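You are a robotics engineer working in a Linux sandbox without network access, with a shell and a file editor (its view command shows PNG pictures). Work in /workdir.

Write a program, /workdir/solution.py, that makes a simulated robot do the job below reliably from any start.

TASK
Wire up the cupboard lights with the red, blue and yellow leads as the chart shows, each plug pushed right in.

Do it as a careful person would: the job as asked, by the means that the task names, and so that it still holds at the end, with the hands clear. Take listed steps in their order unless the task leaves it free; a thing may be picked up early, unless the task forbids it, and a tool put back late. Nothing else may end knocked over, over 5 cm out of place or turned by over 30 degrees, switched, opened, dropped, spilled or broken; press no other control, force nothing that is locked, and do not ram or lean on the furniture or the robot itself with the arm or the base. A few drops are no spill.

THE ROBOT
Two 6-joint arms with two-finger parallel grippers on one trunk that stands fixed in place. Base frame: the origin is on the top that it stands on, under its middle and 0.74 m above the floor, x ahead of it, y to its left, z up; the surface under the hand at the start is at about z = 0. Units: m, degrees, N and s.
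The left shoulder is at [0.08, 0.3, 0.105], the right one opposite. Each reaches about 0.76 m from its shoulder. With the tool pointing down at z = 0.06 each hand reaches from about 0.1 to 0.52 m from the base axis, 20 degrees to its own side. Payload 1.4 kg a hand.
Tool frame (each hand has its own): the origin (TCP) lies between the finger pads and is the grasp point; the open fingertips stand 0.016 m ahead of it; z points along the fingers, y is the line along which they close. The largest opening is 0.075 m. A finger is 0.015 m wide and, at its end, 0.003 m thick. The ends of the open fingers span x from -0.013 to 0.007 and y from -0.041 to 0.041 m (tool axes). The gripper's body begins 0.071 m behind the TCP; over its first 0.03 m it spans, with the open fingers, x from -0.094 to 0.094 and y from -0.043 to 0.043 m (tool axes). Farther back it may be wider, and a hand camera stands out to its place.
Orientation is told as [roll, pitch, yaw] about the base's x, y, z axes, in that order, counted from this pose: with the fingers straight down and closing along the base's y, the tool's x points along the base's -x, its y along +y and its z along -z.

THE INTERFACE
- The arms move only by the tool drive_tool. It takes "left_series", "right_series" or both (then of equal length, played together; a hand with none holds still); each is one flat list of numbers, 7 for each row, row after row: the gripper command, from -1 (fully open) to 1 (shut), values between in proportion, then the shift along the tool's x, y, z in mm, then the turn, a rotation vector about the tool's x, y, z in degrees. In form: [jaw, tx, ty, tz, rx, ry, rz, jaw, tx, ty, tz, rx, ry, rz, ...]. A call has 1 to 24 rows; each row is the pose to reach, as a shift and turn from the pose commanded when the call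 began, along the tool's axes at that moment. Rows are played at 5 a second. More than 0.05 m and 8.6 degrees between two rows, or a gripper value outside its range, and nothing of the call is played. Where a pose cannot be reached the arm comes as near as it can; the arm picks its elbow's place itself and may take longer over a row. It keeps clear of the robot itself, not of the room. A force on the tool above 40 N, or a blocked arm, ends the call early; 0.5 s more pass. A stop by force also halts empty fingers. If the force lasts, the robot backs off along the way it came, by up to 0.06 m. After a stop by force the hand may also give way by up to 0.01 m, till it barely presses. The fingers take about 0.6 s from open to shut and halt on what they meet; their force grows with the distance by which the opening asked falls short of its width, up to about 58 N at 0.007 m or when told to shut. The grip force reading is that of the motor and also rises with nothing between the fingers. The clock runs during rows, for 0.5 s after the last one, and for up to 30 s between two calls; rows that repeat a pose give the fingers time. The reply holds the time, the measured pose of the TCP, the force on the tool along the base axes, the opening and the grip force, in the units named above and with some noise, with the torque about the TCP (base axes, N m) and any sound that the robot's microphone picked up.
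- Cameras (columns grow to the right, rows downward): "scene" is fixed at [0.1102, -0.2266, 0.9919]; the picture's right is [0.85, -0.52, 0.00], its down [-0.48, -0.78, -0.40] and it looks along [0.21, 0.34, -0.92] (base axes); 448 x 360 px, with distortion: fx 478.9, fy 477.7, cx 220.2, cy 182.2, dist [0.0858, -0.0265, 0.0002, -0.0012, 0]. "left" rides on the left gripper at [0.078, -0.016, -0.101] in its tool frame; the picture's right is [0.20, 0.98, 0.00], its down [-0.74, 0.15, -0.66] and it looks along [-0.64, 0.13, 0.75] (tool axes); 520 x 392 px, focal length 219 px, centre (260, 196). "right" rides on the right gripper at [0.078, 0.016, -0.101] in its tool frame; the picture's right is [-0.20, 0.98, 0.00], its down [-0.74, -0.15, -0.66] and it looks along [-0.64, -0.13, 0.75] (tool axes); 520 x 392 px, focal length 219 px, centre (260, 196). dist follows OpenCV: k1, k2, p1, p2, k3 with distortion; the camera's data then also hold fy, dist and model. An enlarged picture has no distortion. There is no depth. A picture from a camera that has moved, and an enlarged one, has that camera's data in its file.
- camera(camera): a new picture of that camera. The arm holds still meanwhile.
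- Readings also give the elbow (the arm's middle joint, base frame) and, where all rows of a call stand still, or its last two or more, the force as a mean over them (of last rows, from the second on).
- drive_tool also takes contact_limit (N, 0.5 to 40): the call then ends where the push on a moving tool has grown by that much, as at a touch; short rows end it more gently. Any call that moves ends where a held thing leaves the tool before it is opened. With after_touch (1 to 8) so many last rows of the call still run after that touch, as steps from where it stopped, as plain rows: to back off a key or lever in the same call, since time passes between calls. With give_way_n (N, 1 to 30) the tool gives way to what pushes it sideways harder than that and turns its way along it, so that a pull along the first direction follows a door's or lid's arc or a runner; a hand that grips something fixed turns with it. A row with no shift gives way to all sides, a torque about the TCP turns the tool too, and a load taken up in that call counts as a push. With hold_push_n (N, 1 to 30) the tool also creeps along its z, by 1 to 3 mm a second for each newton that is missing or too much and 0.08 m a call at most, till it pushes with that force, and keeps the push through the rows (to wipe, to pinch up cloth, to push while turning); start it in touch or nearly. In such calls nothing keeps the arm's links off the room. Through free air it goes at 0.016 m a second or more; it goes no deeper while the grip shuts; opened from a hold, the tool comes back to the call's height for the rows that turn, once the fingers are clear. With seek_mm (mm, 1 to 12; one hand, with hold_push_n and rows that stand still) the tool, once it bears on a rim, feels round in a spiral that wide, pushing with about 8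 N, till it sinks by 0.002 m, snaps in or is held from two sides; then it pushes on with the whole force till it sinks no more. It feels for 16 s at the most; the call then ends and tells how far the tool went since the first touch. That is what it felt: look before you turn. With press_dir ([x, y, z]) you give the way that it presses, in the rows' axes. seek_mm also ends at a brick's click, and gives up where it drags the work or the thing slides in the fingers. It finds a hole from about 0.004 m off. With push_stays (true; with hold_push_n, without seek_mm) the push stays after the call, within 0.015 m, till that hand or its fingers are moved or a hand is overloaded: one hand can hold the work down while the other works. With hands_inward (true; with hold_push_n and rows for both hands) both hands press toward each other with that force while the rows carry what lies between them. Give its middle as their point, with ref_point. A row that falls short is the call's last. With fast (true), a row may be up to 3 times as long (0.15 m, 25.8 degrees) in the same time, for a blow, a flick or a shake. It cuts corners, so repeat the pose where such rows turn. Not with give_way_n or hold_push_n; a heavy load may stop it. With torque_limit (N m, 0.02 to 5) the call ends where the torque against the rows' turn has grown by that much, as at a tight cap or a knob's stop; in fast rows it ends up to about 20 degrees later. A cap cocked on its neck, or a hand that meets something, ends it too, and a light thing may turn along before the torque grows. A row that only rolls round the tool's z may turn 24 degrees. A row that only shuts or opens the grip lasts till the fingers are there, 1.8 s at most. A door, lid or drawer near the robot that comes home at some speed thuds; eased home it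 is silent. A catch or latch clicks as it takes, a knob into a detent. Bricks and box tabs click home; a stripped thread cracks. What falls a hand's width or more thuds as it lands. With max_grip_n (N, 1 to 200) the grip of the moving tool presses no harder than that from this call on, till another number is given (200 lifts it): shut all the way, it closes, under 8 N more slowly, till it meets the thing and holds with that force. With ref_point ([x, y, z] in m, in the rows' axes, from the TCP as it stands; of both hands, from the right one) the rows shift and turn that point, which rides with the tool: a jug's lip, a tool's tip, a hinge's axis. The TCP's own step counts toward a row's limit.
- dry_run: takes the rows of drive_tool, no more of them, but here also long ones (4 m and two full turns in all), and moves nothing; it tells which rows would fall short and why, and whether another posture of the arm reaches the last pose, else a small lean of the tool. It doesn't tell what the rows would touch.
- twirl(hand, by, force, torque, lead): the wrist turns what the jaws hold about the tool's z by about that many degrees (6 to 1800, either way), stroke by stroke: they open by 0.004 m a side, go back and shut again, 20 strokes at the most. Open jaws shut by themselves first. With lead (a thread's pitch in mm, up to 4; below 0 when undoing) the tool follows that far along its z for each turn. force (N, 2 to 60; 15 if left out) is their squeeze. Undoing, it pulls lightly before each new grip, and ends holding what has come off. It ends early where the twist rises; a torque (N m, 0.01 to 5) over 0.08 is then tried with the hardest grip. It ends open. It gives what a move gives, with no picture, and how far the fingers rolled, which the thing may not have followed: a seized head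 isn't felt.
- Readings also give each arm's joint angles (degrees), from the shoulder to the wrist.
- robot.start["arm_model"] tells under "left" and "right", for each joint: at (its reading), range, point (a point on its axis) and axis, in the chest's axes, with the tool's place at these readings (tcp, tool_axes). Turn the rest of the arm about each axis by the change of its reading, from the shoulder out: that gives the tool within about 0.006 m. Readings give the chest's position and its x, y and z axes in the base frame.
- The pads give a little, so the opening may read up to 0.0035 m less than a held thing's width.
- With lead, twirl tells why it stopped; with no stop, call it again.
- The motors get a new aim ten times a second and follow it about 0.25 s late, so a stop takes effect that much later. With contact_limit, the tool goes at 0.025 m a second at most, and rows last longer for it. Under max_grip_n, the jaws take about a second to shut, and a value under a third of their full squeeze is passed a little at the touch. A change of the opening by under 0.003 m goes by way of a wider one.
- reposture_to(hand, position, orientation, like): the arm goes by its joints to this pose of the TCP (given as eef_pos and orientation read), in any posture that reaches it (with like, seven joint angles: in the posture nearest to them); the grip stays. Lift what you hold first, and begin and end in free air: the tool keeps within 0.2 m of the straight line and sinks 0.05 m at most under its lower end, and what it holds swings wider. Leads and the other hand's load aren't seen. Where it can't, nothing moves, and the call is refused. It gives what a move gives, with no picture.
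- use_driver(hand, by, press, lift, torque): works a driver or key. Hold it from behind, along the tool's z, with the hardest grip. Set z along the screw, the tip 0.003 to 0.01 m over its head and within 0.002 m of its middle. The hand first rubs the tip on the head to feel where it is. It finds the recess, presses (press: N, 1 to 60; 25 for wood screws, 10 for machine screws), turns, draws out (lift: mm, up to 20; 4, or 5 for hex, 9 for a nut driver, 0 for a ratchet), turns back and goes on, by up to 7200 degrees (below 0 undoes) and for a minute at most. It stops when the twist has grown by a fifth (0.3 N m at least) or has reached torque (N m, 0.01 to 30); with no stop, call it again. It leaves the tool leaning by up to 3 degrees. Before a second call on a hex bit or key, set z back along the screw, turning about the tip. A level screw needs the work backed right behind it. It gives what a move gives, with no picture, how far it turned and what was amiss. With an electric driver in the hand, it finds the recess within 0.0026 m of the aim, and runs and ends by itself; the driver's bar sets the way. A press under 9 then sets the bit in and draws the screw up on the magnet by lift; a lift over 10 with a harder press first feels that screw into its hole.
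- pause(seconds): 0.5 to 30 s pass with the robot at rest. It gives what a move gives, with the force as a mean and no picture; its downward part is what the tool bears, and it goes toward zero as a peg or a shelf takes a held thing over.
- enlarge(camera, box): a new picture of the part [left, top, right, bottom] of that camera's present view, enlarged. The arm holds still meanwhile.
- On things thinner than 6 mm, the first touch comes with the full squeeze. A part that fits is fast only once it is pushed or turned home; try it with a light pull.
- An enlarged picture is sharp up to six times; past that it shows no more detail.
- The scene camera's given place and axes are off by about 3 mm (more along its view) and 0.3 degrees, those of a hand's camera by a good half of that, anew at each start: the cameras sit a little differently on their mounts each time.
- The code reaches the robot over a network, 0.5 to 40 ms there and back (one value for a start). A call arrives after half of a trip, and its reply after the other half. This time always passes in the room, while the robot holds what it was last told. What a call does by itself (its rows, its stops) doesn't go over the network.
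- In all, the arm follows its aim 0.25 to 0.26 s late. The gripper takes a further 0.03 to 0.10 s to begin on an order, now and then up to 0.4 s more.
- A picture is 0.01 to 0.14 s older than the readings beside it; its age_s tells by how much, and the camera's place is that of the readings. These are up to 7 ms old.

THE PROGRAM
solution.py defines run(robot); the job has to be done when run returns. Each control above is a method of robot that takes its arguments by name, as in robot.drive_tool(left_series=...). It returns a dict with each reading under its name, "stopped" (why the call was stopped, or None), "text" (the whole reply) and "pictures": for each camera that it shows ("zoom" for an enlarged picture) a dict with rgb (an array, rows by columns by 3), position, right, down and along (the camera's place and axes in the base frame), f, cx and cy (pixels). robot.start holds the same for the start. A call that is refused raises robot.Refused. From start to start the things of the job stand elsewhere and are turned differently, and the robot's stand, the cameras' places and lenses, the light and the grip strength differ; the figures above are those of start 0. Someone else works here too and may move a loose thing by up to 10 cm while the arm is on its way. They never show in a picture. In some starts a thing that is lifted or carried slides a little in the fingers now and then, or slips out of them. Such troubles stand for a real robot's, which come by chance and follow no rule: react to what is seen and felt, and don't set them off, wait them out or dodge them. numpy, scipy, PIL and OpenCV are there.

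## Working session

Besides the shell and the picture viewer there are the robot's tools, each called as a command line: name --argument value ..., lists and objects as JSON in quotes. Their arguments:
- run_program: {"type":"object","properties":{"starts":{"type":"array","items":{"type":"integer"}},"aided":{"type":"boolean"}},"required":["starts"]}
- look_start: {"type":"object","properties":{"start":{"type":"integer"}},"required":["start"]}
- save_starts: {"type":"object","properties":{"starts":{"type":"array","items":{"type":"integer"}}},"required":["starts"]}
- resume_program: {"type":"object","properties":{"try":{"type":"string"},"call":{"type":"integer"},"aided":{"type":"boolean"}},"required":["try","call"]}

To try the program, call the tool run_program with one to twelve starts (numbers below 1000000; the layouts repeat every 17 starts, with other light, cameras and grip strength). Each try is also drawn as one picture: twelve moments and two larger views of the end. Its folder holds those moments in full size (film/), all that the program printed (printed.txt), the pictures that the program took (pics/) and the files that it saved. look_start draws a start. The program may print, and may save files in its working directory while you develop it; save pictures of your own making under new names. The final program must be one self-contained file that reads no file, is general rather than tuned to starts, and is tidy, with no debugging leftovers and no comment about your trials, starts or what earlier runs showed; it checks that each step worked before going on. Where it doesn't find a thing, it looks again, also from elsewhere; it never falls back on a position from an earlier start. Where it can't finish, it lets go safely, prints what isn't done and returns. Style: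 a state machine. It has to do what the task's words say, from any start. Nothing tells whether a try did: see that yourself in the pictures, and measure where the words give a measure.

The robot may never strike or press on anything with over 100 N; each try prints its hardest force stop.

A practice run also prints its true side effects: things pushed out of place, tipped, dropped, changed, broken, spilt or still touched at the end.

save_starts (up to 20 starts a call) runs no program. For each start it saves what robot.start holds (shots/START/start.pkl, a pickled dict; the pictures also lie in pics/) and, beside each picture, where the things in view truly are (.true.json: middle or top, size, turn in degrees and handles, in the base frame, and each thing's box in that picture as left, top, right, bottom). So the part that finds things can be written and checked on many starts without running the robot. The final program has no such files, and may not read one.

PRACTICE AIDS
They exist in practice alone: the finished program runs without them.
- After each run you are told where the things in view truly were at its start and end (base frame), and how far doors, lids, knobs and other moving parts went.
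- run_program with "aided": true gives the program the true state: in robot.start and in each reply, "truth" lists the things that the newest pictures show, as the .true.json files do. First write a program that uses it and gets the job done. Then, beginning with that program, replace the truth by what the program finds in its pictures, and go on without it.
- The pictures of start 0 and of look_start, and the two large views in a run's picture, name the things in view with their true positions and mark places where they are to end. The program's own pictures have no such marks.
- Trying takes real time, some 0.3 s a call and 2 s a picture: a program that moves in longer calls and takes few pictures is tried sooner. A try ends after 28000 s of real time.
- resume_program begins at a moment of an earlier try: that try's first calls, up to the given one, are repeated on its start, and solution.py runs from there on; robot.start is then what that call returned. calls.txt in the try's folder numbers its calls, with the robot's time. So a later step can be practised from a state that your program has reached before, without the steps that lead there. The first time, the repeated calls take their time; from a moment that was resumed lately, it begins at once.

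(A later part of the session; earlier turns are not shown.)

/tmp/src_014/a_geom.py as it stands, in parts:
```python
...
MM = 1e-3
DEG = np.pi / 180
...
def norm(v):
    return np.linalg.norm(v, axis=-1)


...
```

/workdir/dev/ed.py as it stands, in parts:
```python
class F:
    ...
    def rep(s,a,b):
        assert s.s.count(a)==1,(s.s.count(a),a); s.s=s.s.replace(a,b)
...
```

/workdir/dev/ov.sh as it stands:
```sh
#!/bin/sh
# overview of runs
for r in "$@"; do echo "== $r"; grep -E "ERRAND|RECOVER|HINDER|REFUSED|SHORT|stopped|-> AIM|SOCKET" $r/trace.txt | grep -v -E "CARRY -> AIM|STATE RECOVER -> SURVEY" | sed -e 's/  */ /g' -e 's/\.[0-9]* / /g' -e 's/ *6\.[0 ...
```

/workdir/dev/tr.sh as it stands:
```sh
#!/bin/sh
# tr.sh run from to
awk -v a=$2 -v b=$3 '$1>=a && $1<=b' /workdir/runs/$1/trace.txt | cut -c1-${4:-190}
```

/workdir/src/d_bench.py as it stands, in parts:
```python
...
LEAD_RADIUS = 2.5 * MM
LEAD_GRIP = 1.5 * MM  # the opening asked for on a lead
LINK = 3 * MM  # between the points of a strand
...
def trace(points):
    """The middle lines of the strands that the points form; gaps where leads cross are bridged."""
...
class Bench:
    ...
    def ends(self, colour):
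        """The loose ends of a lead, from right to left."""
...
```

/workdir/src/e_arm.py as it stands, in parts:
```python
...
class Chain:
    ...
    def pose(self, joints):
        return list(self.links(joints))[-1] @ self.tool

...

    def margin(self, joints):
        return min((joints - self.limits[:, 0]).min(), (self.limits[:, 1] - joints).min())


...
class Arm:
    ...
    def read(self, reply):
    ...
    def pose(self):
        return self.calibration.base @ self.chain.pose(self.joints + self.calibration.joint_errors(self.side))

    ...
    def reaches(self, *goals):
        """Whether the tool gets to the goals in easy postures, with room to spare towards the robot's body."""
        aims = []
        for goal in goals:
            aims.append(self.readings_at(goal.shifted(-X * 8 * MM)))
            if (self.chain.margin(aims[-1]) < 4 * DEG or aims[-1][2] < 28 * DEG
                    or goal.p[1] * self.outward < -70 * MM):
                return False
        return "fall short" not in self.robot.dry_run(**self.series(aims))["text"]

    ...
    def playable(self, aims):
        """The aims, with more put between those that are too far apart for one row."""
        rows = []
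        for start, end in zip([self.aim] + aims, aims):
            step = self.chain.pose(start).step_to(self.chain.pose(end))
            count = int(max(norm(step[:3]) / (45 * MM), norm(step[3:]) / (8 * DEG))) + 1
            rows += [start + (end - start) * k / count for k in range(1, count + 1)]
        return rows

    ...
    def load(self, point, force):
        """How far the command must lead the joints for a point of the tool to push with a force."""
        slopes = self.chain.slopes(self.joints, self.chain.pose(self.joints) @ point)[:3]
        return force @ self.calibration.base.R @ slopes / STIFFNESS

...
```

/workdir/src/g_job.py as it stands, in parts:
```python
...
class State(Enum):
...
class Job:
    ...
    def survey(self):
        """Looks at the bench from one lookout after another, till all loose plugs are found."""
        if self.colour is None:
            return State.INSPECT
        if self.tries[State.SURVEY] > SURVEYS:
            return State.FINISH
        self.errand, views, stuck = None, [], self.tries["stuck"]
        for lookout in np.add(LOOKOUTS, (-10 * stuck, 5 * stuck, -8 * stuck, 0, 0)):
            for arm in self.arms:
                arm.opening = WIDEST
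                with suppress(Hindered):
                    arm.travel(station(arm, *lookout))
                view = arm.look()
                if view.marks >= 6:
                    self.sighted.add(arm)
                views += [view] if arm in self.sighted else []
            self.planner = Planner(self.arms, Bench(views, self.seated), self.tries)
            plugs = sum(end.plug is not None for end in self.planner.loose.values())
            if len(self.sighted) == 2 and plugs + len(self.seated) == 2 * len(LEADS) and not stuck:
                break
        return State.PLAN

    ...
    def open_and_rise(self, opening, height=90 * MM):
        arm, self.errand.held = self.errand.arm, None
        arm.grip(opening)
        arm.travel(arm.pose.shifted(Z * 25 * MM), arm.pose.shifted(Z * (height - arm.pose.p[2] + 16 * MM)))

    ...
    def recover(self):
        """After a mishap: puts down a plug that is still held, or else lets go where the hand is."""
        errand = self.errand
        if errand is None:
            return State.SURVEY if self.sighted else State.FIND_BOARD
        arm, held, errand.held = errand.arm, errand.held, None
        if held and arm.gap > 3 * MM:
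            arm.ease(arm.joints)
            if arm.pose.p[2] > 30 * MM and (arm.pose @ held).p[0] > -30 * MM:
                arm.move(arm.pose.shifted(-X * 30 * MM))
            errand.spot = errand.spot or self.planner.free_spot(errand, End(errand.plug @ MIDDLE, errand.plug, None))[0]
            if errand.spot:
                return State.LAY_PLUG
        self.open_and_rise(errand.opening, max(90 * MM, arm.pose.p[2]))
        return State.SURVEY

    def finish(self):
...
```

```bash
cd /workdir && for r in runs/017_start{51,52,53,54,55,56,58,60,68,69,71}; do dev/ov.sh $r | grep -v "ERRAND.*open 32 $" ; done; grep -c "follow None\|lead None" runs/01[67]*/trace.txt | grep -v ":0"
```

```text
== runs/017_start51
7 ERRAND yellow light B LINK right plug [ -28 -237] h5 open 32 spot [-144 -234] h0
29 ERRAND blue light B IN right plug [ -84 -160] h-31 open 32 spot [ -48 -240] h0
54 ERRAND blue switch OUT right plug [ -58 -103] h23 open 18 pitch 0 pinch [ -96 -119 0 ] h24 tail 41 spot [ -48 -186] h0
99 STATE AIM -> AIM
332 ERRAND yellow light A IN left plug [-112 251] h14 open 18 pitch 0 pinch [-151 243 0 ] h15 tail 40 spot [-48 234] h0
== runs/017_start52
15 ERRAND red switch IN right plug [ -61 -156] h-25 open 32 spot [-48 -66] h0
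289 ERRAND yellow light B LINK right plug [ 30 -277] h-2 open 18 pitch 0 pinch [ -91 -240 0 ] h-73 tail 127 spot [-180 -117] h46
314 ERRAND blue switch OUT right plug [-61 -99] h2 open 28 spot [ -48 -138] h0
472 STATE AIM -> AIM
593 STATE AIM -> AIM
== runs/017_start53
28 ERRAND yellow light B LINK right plug [ -76 -269] h-9 open 18 pitch 0 pinch [-157 -244 0 ] h-23 tail 85 spot [-177 -250] h-23
36 drive r [-158 -243 1.9] [ 0 0 -23.2] gap 3 stopped in row 2 (right hand): the held thing left the tool
37 drive r [-158 -244 2 ] [ -0 0 -23.2] gap 3 stopped in row 2 (right hand): the held thing left the tool
38 drive r [-158 -244] [ -0 0 -23.3] gap 3 stopped in row 3 (right hand): the held thing left the tool
39 drive r [-157 -244 10.2] [ 0 0 -23.3] gap 3 stopped in row 3 (right hand): the held thing left the tool
40 drive r [-157 -243 14.3] [ 0 -0 -23.4] gap 3 stopped in row 2 (right hand): the held thing left the tool
41 drive r [-155 -243 31.5] [ 0 -0 -23.4] gap 3 stopped in row 4 (right hand): the held thing left the tool
42 drive r [-181 -238 2] [ -0 0 -25.9] gap 3 stopped in row 5 (right hand): the held thing left the tool
43 drive r [-185 -238 25.9] [ -0 0 -2] gap 3 stopped in row 2 (right hand): the held thing left the tool
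44 drive r [-190 -238 25.4] [ -0 0 -2] gap 3 stopped in row 3 (right hand): the held thing left the tool
45 drive r [-191 -238 2] [ -0 0 -2] gap 3 stopped in row 2 (right hand): the held thing left the tool
46 drive r [-209 -235 1] [ -0 0 -28.8] gap 2 stopped in row 4 (right hand): the held thing left the tool
56 ERRAND blue switch OUT right plug [ -80 -105] h5 open 32 spot [ -48 -144] h0
344 STATE AIM -> AIM
== runs/017_start54
7 ERRAND yellow light B LINK right plug [-108 -237] h-11 open 32 spot [-144 -234] h0
30 ERRAND blue light B IN right plug [-26 -96] h4 open 32 spot [ -48 -240] h0
55 ERRAND blue switch OUT right plug [ -87 -114] h35 open 18 pitch 0 pinch [-127 -142 0 ] h54 tail 49 spot [ -48 -186] h0
76 ERRAND blue switch OUT right plug [ -48 -172] h14 open 32 spot [ -48 -192] h0
312 STATE AIM -> AIM
347 ERRAND yellow light A IN left plug [-41 253] h5 open 24 
== runs/017_start55
26 ERRAND blue light B IN right plug [ -94 -192] h-45 open 18 pitch 0 pinch [-129 -155 0 ] h-33 tail 51 spot [ -33 -178] h-23
34 drive r [-130 -156 -0 ] [ 0 0 -32.9] gap 3 stopped in row 2 (right hand): the held thing left the tool
35 drive r [-130 -156 0 ] [ 0 0 -32.8] gap 3 stopped in row 3 (right hand): the held thing left the tool
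36 drive r [-131 -156 20.8] [ -0 0 -32.8] gap 3 stopped in row 4 (right hand): the held thing left the tool
37 drive r [-131 -156 21.3] [ -0 0 -32.9] gap 3 stopped in row 2 (right hand): the held thing left the tool
38 drive r [-131 -156 21.3] [ -0 0 -32.9] gap 3 stopped in row 2 (right hand): the held thing left the tool
39 drive r [-131 -156 21.6] [ -0 0 -33 ] gap 2 stopped in row 2 (right hand): the held thing left the tool
58 ERRAND yellow light B LINK right plug [ -11 -214] h-19 open 21 spot [-144 -234] h0
88 ERRAND blue light B IN right plug [ -36 -165] h-3 open 32 spot [ -48 -198] h0
118 ERRAND blue switch OUT right plug [ -33 -109] h0 open 32 spot [ -40 -138] h0
223 ERRAND red driver OUT left plug [-38 142] h36 open 18 pitch 0 pinch [-93 94 0 ] h45 tail 74 spot [-96 114] h0
231 drive l [-94 93 2 ] [-0 0 43.8] gap 3 stopped in row 3 (left hand): the held thing left the tool
232 drive l [-94 94 2 ] [-0 0 43.8] gap 3 stopped in row 2 (left hand): the held thing left the tool
233 drive l [-92 92] [-0 0 43.8] gap 3 stopped in row 2 (left hand): the held thing left the tool
234 drive l [-92 93 8.3] [-0 0 43.8] gap 3 stopped in row 3 (left hand): the held thing left the tool
235 drive l [-94 94 8.6] [ 0 0 43.7] gap 3 stopped in row 2 (left hand): the held thing left the tool
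236 drive l [-92 93 14.6] [-0 0 43.8] gap 3 stopped in row 3 (left hand): the held thing left the tool
237 drive l [-100 95 10.7] [ 0 0 41.8] gap 3 stopped in row 3 (left hand): the held thing left the tool
238 drive l [-102 95 11.2] [ 0 0 41.1] gap 3 stopped in row 2 (left hand): the held thing left the tool
239 drive l [-107 96 11.7] [ 0 0 39.5] gap 3 stopped in row 2 (left hand): the held thing left the tool
240 drive l [-110 95 14.3] [ 0 0 38.5] gap 3 stopped in row 3 (left hand): the held thing left the tool
241 drive l [-112 94 11.7] [-0 0 3] gap 3 stopped in row 3 (left hand): the held thing left the tool
242 drive l [-115 95 10.4] [-0 0 3] gap 3 stopped in row 3 (left hand): the held thing left the tool
243 drive l [-116 95 10 ] [-0 0 35.5] gap 3 stopped in row 2 (left hand): the held thing left the tool
244 drive l [-119 94 9 ] [-0 -0 33.9] gap 3 stopped in row 2 (left hand): the held thing left the tool
280 ERRAND red driver OUT left plug [-48 118] h19 open 18 pitch 0 pinch [-95 94 0 ] h22 tail 54 spot [-96 108] h0
291 drive l [-145 99 25.9] [-0 -0 4 ] gap 3 stopped in row 7 (left hand): the held thing left the tool
390 STATE AIM -> AIM
550 ERRAND yellow light A IN left plug [ 19 282] h41 open 18 pitch 0 pinch [-47 209 0 ] h48 tail 99 spot [-48 234] h0
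558 drive l [-46 210 1.8] [ 0 -0 48.2] gap 3 stopped in row 3 (left hand): the held thing left the tool
559 drive l [-46 210 1.8] [ 0 -0 48.1] gap 3 stopped in row 3 (left hand): the held thing left the tool
== runs/017_start56
7 ERRAND yellow light B LINK right plug [ -42 -231] h6 open 32 spot [-144 -234] h0
29 ERRAND blue light B IN right plug [-56 -61] h-22 open 32 spot [ -48 -198] h0
55 ERRAND blue switch OUT right plug [-82 -69] h33 open 32 spot [ -48 -138] h0
324 ERRAND yellow light A IN left plug [-118 257] h14 open 18 pitch 0 pinch [-157 250 0 ] h31 tail 40 spot [-48 234] h0
== runs/017_start58
9 ERRAND yellow light B LINK right plug [ -64 -235] h-1 open 32 spot [-144 -240] h0
31 ERRAND blue light B IN right plug [ -59 -196] h8 open 32 spot [ -48 -246] h0
56 ERRAND blue switch OUT right plug [ -89 -114] h38 open 18 pitch 0 pinch [-127 -144 0 ] h55 tail 49 spot [ -48 -198] h0
64 drive r [-131 -141 3.8] [ 0 -0 55.2] gap 3 stopped in row 3 (right hand): the held thing left the tool
314 ERRAND yellow light A IN left plug [-86 259] h11 open 18 pitch 0 pinch [-125 254 0 ] h-2 tail 40 spot [-48 234] h0
== runs/017_start60
278 ERRAND yellow light B LINK right plug [ 27 -311] h-18 open 18 pitch 0 pinch [ -88 -207 0 ] h99 tail 155 spot [-144 -228] h0
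304 ERRAND blue light B IN right plug [ -58 -189] h-7 open 32 spot [ -48 -246] h0
334 ERRAND blue switch OUT right plug [ -75 -119] h28 open 18 pitch 0 pinch [-117 -141 0 ] h46 tail 49 spot [ -48 -192] h0
360 ERRAND blue switch OUT right plug [ -51 -175] h13 open 32 spot [ -48 -192] h0
412 STATE AIM -> AIM
648 ERRAND yellow light B LINK right plug [-139 -256] h-15 open 28 
== runs/017_start68
7 ERRAND yellow light B LINK right plug [ -28 -238] h4 open 32 spot [-144 -234] h0
29 ERRAND blue light B IN right plug [ -84 -159] h-31 open 32 spot [ -48 -240] h0
54 ERRAND blue switch OUT right plug [ -58 -103] h22 open 18 pitch 0 pinch [ -97 -119 0 ] h22 tail 42 spot [ -48 -186] h0
317 ERRAND yellow light A IN left plug [-112 251] h14 open 18 pitch 0 pinch [-151 243 0 ] h15 tail 40 spot [-48 234] h0
== runs/017_start69
15 ERRAND red switch IN right plug [ -62 -156] h-26 open 32 spot [-48 -66] h0
293 ERRAND yellow light B LINK right plug [ 29 -277] h-3 open 18 pitch 0 pinch [ -91 -239 0 ] h-75 tail 126 spot [-180 -117] h46
301 drive r [ -90 -239 0.2] [ 0 0 -74.3] gap 3 stopped in row 2 (right hand): the held thing left the tool
302 drive r [ -90 -239 0.1] [ 0 0 -74.4] gap 3 stopped in row 3 (right hand): the held thing left the tool
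303 drive r [ -89 -239 4.9] [ 0 0 -74.4] gap 3 stopped in row 2 (right hand): the held thing left the tool
304 drive r [ -87 -238 25.7] [ 1 0 -74.4] gap 3 stopped in row 5 (right hand): the held thing left the tool
305 drive r [ -86 -238 28.1] [ 1 0 -74.4] gap 3 stopped in row 3 (right hand): the held thing left the tool
306 drive r [ -86 -238 30.3] [ 1 0 -74.4] gap 3 stopped in row 3 (right hand): the held thing left the tool
307 drive r [-108 -236 28.1] [ 0 0 -70.2] gap 3 stopped in row 4 (right hand): the held thing left the tool
308 drive r [-111 -235 27.6] [ 0 0 -69.6] gap 3 stopped in row 2 (right hand): the held thing left the tool
309 drive r [-116 -236 27 ] [ -0 0 -69.] gap 3 stopped in row 2 (right hand): the held thing left the tool
310 drive r [-117 -235 27 ] [ -0 0 -68.5] gap 3 stopped in row 2 (right hand): the held thing left the tool
311 drive r [-124 -235 24.5] [ -0 0 -67.4] gap 3 stopped in row 3 (right hand): the held thing left the tool
312 drive r [-127 -235 23.9] [ -0 0 -6] gap 3 stopped in row 2 (right hand): the held thing left the tool
313 drive r [-133 -234 21.9] [ -0 0 -65.6] gap 3 stopped in row 3 (right hand): the held thing left the tool
314 drive r [-159 -227 17.8] [ -0 0 -59.5] gap 3 stopped in row 5 (right hand): the held thing left the tool
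434 ERRAND yellow light B LINK right plug [ -38 -268] h8 open 18 pitch 0 pinch [-168 -191 0 ] h86 tail 151 spot [-176 -246] h0
442 drive r [-169 -191 1.6] [-0 -0 85.8] gap 3 stopped in row 2 (right hand): the held thing left the tool
443 drive r [-169 -191 1.6] [-0 -0 85.7] gap 3 stopped in row 2 (right hand): the held thing left the tool
444 drive r [-170 -191 8.6] [-0 -0 85.9] gap 3 stopped in row 3 (right hand): the held thing left the tool
445 drive r [-169 -191 10.7] [-0 -0 85.8] gap 3 stopped in row 3 (right hand): the held thing left the tool
461 ERRAND blue switch OUT right plug [-60 -99] h4 open 32 spot [ -48 -144] h0
517 STATE AIM -> AIM
== runs/017_start71
7 ERRAND yellow light B LINK right plug [-108 -237] h-11 open 32 spot [-144 -234] h0
30 ERRAND blue light B IN right plug [-26 -96] h4 open 32 spot [ -48 -240] h0
55 ERRAND blue switch OUT right plug [ -86 -105] h36 open 18 pitch 0 pinch [-131 -139 0 ] h59 tail 57 spot [ -48 -186] h0
76 ERRAND blue switch OUT right plug [ -52 -170] h12 open 32 spot [ -48 -186] h0
168 STATE AIM -> AIM
343 ERRAND yellow light A IN left plug [-42 253] h5 open 24 
```

```bash
cd /workdir && cat > dev/pinch.py <<'E'
import pickle,sys,re,numpy as np
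for r in sys.argv[1:]:
    L=pickle.load(open(r+'/log.pkl','rb')); T=open(r+'/trace.txt').read().split('\n')
    for i,l in enumerate(T):
        if 'STATE PLAN -> TAKE_LEAD' in l:
            a=int(l.split()[0]); 
            e=next((m for m in T[i:] if 'STATE LAY_LEAD' in m or 'STATE RECOVER' in m),None)
            if not e: continue
            b=int(e.split()[0]); s=''
            for k in range(a+6,b):
                n,kw,o=L[k]
                if n!='drive_tool': continue
                h='left' if 'left_series' in kw else 'right'
                if kw[h+'_series'][0]<0.9: continue
                s+=' %.1f/%.0f%s'%(o[h+'_finger_gap']*1e3,o[h+'_grasp_force'],'!' if o['stopped'] else '')
            z=[m for m in T[i:] if 'drive' in m and int(m.split()[0])==a+6]
            print(r[-11:],a,h[0],re.search(r'\[(.*?)\]',z[0]).group(1).split()[-1] if z else '',s[:150])
E
python3 dev/pinch.py runs/01[67]_*
```

```text
016_start40 224 r -0.1  3.0/8 3.0/9 3.0/8 3.0/9 3.0/8
016_start42 378 l -1.2  3.1/11 3.1/11 3.1/11 3.1/11 3.1/10
016_start44 134 r 0.1  2.9/13 2.9/13 2.9/13 2.9/13 2.9/13
016_start45 11 r -0.7  3.0/6! 3.0/9! 3.0/9 3.0/9 3.0/10
016_start46 403 l 0.8  2.7/14! 2.7/14 2.7/14 2.7/13 2.7/13
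016_start47 144 r 1.9  3.0/12 3.0/10 3.0/11 3.0/11 3.0/11
016_start47 360 l -0.3  3.0/11! 3.0/11 3.0/12 3.0/11 3.0/11
016_start48 66 r 0.4  3.0/10 3.0/10 3.0/10 3.0/10 3.0/10
016_start49 152 r -1.6  2.9/11 2.9/12 2.9/10 2.9/11 2.9/11
016_start49 182 r -1.8  2.9/11! 2.9/11 2.9/11 2.9/11 2.9/11
017_start51 55 r -0.1  5.0/25 5.0/26 5.0/26 5.0/25 5.0/26
017_start51 333 l -1.7  3.0/12 3.0/12 3.0/13 3.0/12 3.0/12
017_start52 290 r -0.1  2.9/10 2.9/9 2.9/10 2.9/10 2.9/10
017_start53 29 r 1.7  3.1/6! 3.1/6! 3.1/7! 3.1/7! 3.1/7! 3.1/7! 3.1/6! 3.1/7! 3.1/6! 3.1/7! 2.8/12! 2.8/13
017_start54 56 r 3.4  3.1/10 3.1/11 3.1/10 3.1/10 3.1/11
017_start55 27 r 1.  3.2/4! 3.2/4! 3.2/4! 3.2/4! 3.2/5! 2.8/12! 2.8/12 2.8/12
017_start55 224 l 1.6  3.0/10! 3.0/10! 3.0/10! 3.0/10! 3.0/10! 3.0/10! 3.0/10! 3.0/9! 3.0/10! 3.0/9! 3.0/10! 3.0/10! 3.0/10! 3.0/10!
017_start55 281 l 1.4  3.0/12 3.0/12 3.0/12 3.0/13! 3.0/12 3.0/12
017_start55 551 l 1.1  3.2/4! 3.2/5! 3.0/13 3.0/12 3.0/12
017_start56 325 l -0.5  4.3/28 4.3/28 4.3/27 4.3/27 4.3/27
017_start58 57 r 3.4  3.0/8! 3.0/9 3.0/9 3.0/8 3.0/9
017_start58 315 l -2.  4.3/24 4.3/24 4.3/23 4.3/23 4.3/23
017_start60 279 r -0.9  2.9/10 2.9/10 2.9/11 2.9/10 2.9/10
017_start60 336 r -0.5  2.9/13 2.9/13 2.9/12 2.9/13 2.9/13
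017_start68 55 r 0.6  4.6/26 4.6/26 4.7/26 4.7/26 4.7/26
017_start68 318 l -0.3  3.0/9 3.0/9 4.4/26 4.4/26 4.4/26
017_start69 294 r -0.1  3.2/5! 3.2/6! 3.2/6! 3.2/6! 3.2/6! 3.2/7! 3.2/6! 3.2/6! 3.2/6! 3.2/5! 3.2/6! 3.2/6! 3.2/7! 3.2/6!
017_start69 435 r 0.6  3.2/6! 3.2/7! 3.2/7! 3.2/7! 2.7/15 2.7/15 2.7/15
017_start70 31 r -1.1  2.9/10 2.9/11 2.9/10 2.9/11 2.9/11
017_start71 56 r 1.8  2.5/20 2.5/20 2.5/21 2.5/20 2.5/20
```

```bash
cd /workdir && python3 - <<'E'
import glob,re,numpy as np
for r in sorted(glob.glob('runs/01[67]_*')):
    T=open(r+'/trace.txt').read().split('\n'); st=''
    for l in T:
        if 'STATE' in l: st=l.split()[-1]
        if 'locate' in l and st=='AIM':
            m=re.search(r'share (\S+) step \[(.*?)\] \[(.*?)\]',l); s=float(m.group(1)); a=np.array(m.group(2).split(),float); b=np.array(m.group(3).split(),float)
            if s<0.62 or np.linalg.norm(a)>1.6 or np.linalg.norm(b)>4.5: print(r[-11:],l[:140])
E
cat dev/aims.py | head -30
```

```text
import sys,re
for run in sys.argv[1:]:
    T=open(run+'/trace.txt').read().split('\n'); seq=[]; on=False; sock=''
    for l in T:
        if 'ERRAND' in l and 'None' not in l.split()[2:3]: sock=' '.join(l.split()[2:6])
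        if re.search(r'-> AIM$',l) and not on: on=True; seq=[]; continue
        if on and ' view ' in l and 'tip' in l:
            t=[float(x) for x in re.search(r'tip \[(.*?)\]',l).group(1).split()]; s='%.1f,%.1f,%.1f'%tuple(t)
            if (not seq or s!=seq[-1]) and t[0]>-12: seq.append(s)
        if on and 'snap' in l: seq.append('SNAP')
        if on and 'blocked' in l: seq.append('BLOCKED')
        if on and 'STATE' in l:
            if l.endswith('PUSH'): seq.append('|'); continue
            print(run[-7:],l.split()[0],sock[:16],' '.join(seq),l.split()[-1] if 'LET_GO' not in l else ''); seq=[]; on=l.endswith('AIM')
```

```bash
cd /workdir && dev/tr.sh 017_start53 326 362 170 | grep -v "locate"
```

```text
326     view 4 l [-43.6 223.1   6.3] [ -0.1 -15.2   2.4] 
326     follow [-27.6 224.1   6.5] h3
327     drive l [-43.9 223.1   5.8] [ -0.  -15.1   2.4] F [-0.7 -0.7  2.6] lag [-0.4  0.6  0.8 -0.6  0.5 -0.6] gap 11.9   
328     view 0 l [-43.9 223.1   5.8] [ -0.  -15.1   2.4] tip [-18.9  -9.5 -25. ] [ 1.2 -0.7  2.6]
328 STATE TAKE_PLUG -> CARRY
329     drive l [-48.1 233.8  30.1] [ -1.7 -13.8  -0.3] F [-3.8 -0.3 -1.2] lag [-0.2  0.6 -1.  -0.3 -0.4 -0.6] gap 11.9   
329 STATE CARRY -> AIM
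330     view 4 l [-48.1 233.   30.4] [ -1.8 -13.8  -0.3] tip [-22.5   0.1  -0.7] [0.1 0.1 0.4]
331     drive l [-38.8 233.1  31.1] [ -1.8 -14.   -0.3] F [-4.9 -1.1 -0.9] lag [-0.3  0.6 -0.6 -0.4 -0.7 -1. ] gap 11.9   
332     view 4 l [-38.8 233.1  31.4] [ -1.8 -14.   -0.3] tip [-13.2   0.3   0.4] [ 0.1 -0.1  0.4]
333     view 0 l [-38.8 233.1  31.4] [ -1.8 -14.   -0.3] tip [-13.2   0.3   0.4] [ 0.1 -0.1  0.4]
334     drive l [-36.2 233.4  30.5] [ -1.8 -13.8  -0.3] F [-4.6 -2.2 -0.9] lag [-0.3  1.2 -1.2 -0.4 -0.7 -0.8] gap 11.9   
335     view 4 l [-36.  233.2  30.7] [ -1.8 -13.9  -0.3] tip [-10.3   0.3   0.1] [ 0.  -1.3  0.1]
336     drive l [-26.7 232.9  30.9] [ -2.  -14.   -0.8] F [-5.4 -1.3 -1.7] lag [-0.2  0.5 -0.4 -0.3 -0.3 -0.3] gap 11.9   
337     view 6 l [-26.8 232.6  31.2] [ -2.  -14.   -0.8] tip [-1.1 -0.6  0.7] [-0.2 -1.5 -0.4]
338     view 0 l [-26.8 232.6  31.2] [ -2.  -14.   -0.8] tip [-1.1 -0.6  0.7] [-0.2 -1.5 -0.4]
339     drive l [-26.8 233.4  31.2] [ -2.  -14.   -0.8] F [-4.1 -1.  -0.8] lag [-0.3  0.8 -0.6 -0.4 -0.3 -0.2] gap 11.9   
340     view 6 l [-26.5 233.2  31.3] [ -2.  -14.1  -0.9] tip [-0.7 -0.1  1. ] [-0.3 -2.2 -0.8]
341     drive l [-25.8 233.4  28.5] [ -2.  -13.6  -0.9] F [-5.4 -0.2 -2.2] lag [-0.3  0.6 -0.9 -0.3 -0.3 -0.2] gap 11.9   
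342     view 6 l [-26.  233.2  28.7] [ -2.  -13.6  -0.8] tip [-0.3 -0.1 -1.9] [-0.3 -1.6 -0.7]
343     drive l [-26.1 233.3  28.7] [ -2.  -13.5  -0.8] F [-2.   0.2 -1. ] lag [-0.  0.  0. -0. -0. -0.] gap 11.9   
344     drive l [-46.1 233.3  30.7] [ -1.4 -11.9  -0.2] F [4.1 0.8 0.6] lag [ 0.1 -1.1  1.   0.6  0.2  0.6] gap 11.9   
344 STATE AIM -> AIM
345     view 4 l [-46.  234.2  31.1] [ -1.6 -12.    0.1] tip [-20.2   1.3  -0.1] [ 0.1 -0.   0.3]
346     drive l [-41.2 234.1  30.7] [ -1.7 -11.5  -0.4] F [-4.2  1.  -1.1] lag [ 0.5  0.7 -0.7  0.2 -0.3 -0.3] gap 11.9   
347     view 4 l [-41.  234.5  30.8] [ -1.6 -11.6  -0.3] tip [-15.2   1.4  -0.6] [ 0.1  0.4 -0.1]
348     view 0 l [-41.  234.5  30.8] [ -1.6 -11.6  -0.3] tip [-15.2   1.4  -0.6] [ 0.1  0.4 -0.1]
349     drive l [-34.1 232.4  30.4] [ -1.6 -11.7  -0.8] F [-5.   0.7 -2.1] lag [ 0.3  0.7 -0.9  0.3 -0.3 -0.3] gap 11.9   
350     view 5 l [-33.7 232.7  30.9] [ -1.6 -11.8  -0.8] tip [-7.9 -0.6 -0.5] [-0.   0.1 -0.8]
351     drive l [-31.  233.3  30.8] [ -1.6 -11.7  -0.7] F [-4.2 -0.3 -1.3] lag [-0.3  0.8 -1.   0.3 -0.3 -0.3] gap 11.9   
352     view 5 l [-31.2 232.2  31.1] [ -1.7 -11.7  -0.8] tip [-5.4 -1.1 -0.3] [-0.1  0.1 -0.8]
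353     view 0 l [-31.2 232.2  31.1] [ -1.7 -11.7  -0.8] tip [-5.4 -1.1 -0.3] [-0.1  0.1 -0.8]
354     drive l [-25.9 232.8  32.2] [ -1.7 -12.   -0.7] F [-5.  1. -2.] lag [-0.4  0.8 -0.6  0.2 -0.3 -0.3] gap 11.9   
355     view 6 l [-25.9 232.2  32.6] [ -1.7 -12.   -0.8] tip [ 0.1 -1.2  1.3] [-0.2 -0.3 -1. ]
356     drive l [-26.5 234.4  31.3] [ -1.7 -11.6  -0.5] F [-4.4 -1.3 -1.1] lag [-0.2  1.  -1.   0.  -0.2 -0.2] gap 11.9   
357     view 6 l [-26.5 234.2  31.4] [ -1.6 -11.6  -0.5] tip [-0.5  1.  -0.1] [-0.1  0.1 -0.6]
357 STATE AIM -> PUSH
358     drive l [-24.5 233.2  32. ] [ -1.7 -11.8  -0.4] F [-6.3 -0.2 -2.4] lag [-0.1  0.6 -1.  -2.2 -0.1  0.4] gap 11.9   
359     view 6 l [-25.  233.4  31.9] [ -1.8 -11.7  -0.4] tip [1.  0.2 0.4] [-0.3 -0.  -0.6]
360     drive l [-22.4 232.6  31.7] [ -1.7 -11.9  -0.1] F [-9.  -0.1 -2. ] lag [-0.   0.4 -1.8 -5.   0.4  0.5] gap 11.9   
361     view 6 l [-22.9 233.2  31.8] [ -1.9 -11.8  -0. ] tip [3.  0.2 0.3] [-0.4 -0.1 -0.2]
362     drive l [-21.1 233.2  32. ] [ -1.8 -11.8  -0.2] F [-12.4   0.3  -3.1] lag [ 0.4  0.4 -2.6 -8.4  1.   0.9] gap 11.9   
```

```bash
cd /workdir && cp -r src /tmp/src_017 && python3 - <<'E'
exec(open('/workdir/dev/ed.py').read())
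with F('src/e_arm.py') as f:
    f.rep('''    def margin(self, joints):
        return min((joints - self.limits[:, 0]).min(), (self.limits[:, 1] - joints).min())
''','''    def within(self, joints, margin):
        """The nearest joint angles that keep this far from the joints' ends."""
        return np.clip(joints, self.limits[:, 0] + margin, self.limits[:, 1] - margin)
''')
    f.rep('''            if (self.chain.margin(aims[-1]) < 4 * DEG or aims[-1][2] < 28 * DEG
''','''            if (np.any(self.chain.within(aims[-1], 4 * DEG) != aims[-1]) or aims[-1][2] < 28 * DEG
''')
    f.rep('''        """The aims, with more put between those that are too far apart for one row."""
        rows = []
''','''        """The aims, kept off the joints' ends, with more put between those that are too far apart for one row."""
        aims, rows = [self.chain.within(aim, 1.5 * DEG) for aim in aims], []
''')
with F('src/d_bench.py') as f:
    f.rep('LEAD_GRIP = 1.5 * MM','LEAD_GRIP = 0.5 * MM')
with F('src/g_job.py') as f:
    f.rep('''        self.open_and_rise(errand.opening, max(90 * MM, arm.pose.p[2]))
        return State.SURVEY
''','''        with suppress(Hindered):
            self.open_and_rise(errand.opening, max(90 * MM, arm.pose.p[2]))
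        return State.SURVEY if arm.pose.p[2] > 70 * MM else State.RECOVER
''')
E
grep -n "margin(" src/*.py dev/tplan.py; python3 - <<'E'
import pickle,numpy as np
L=pickle.load(open('/workdir/runs/017_start70/log.pkl','rb'))
print(L[0][2]['arm_model']['right']['range'])
E
./mk.sh
```

```text
[[-148.0, 173.0], [-88.0, 118.0], [0.0, 0.0], [2.0, 175.0], [-88.0, 88.0], [2.0, 178.0], [-118.0, 118.0]]
```

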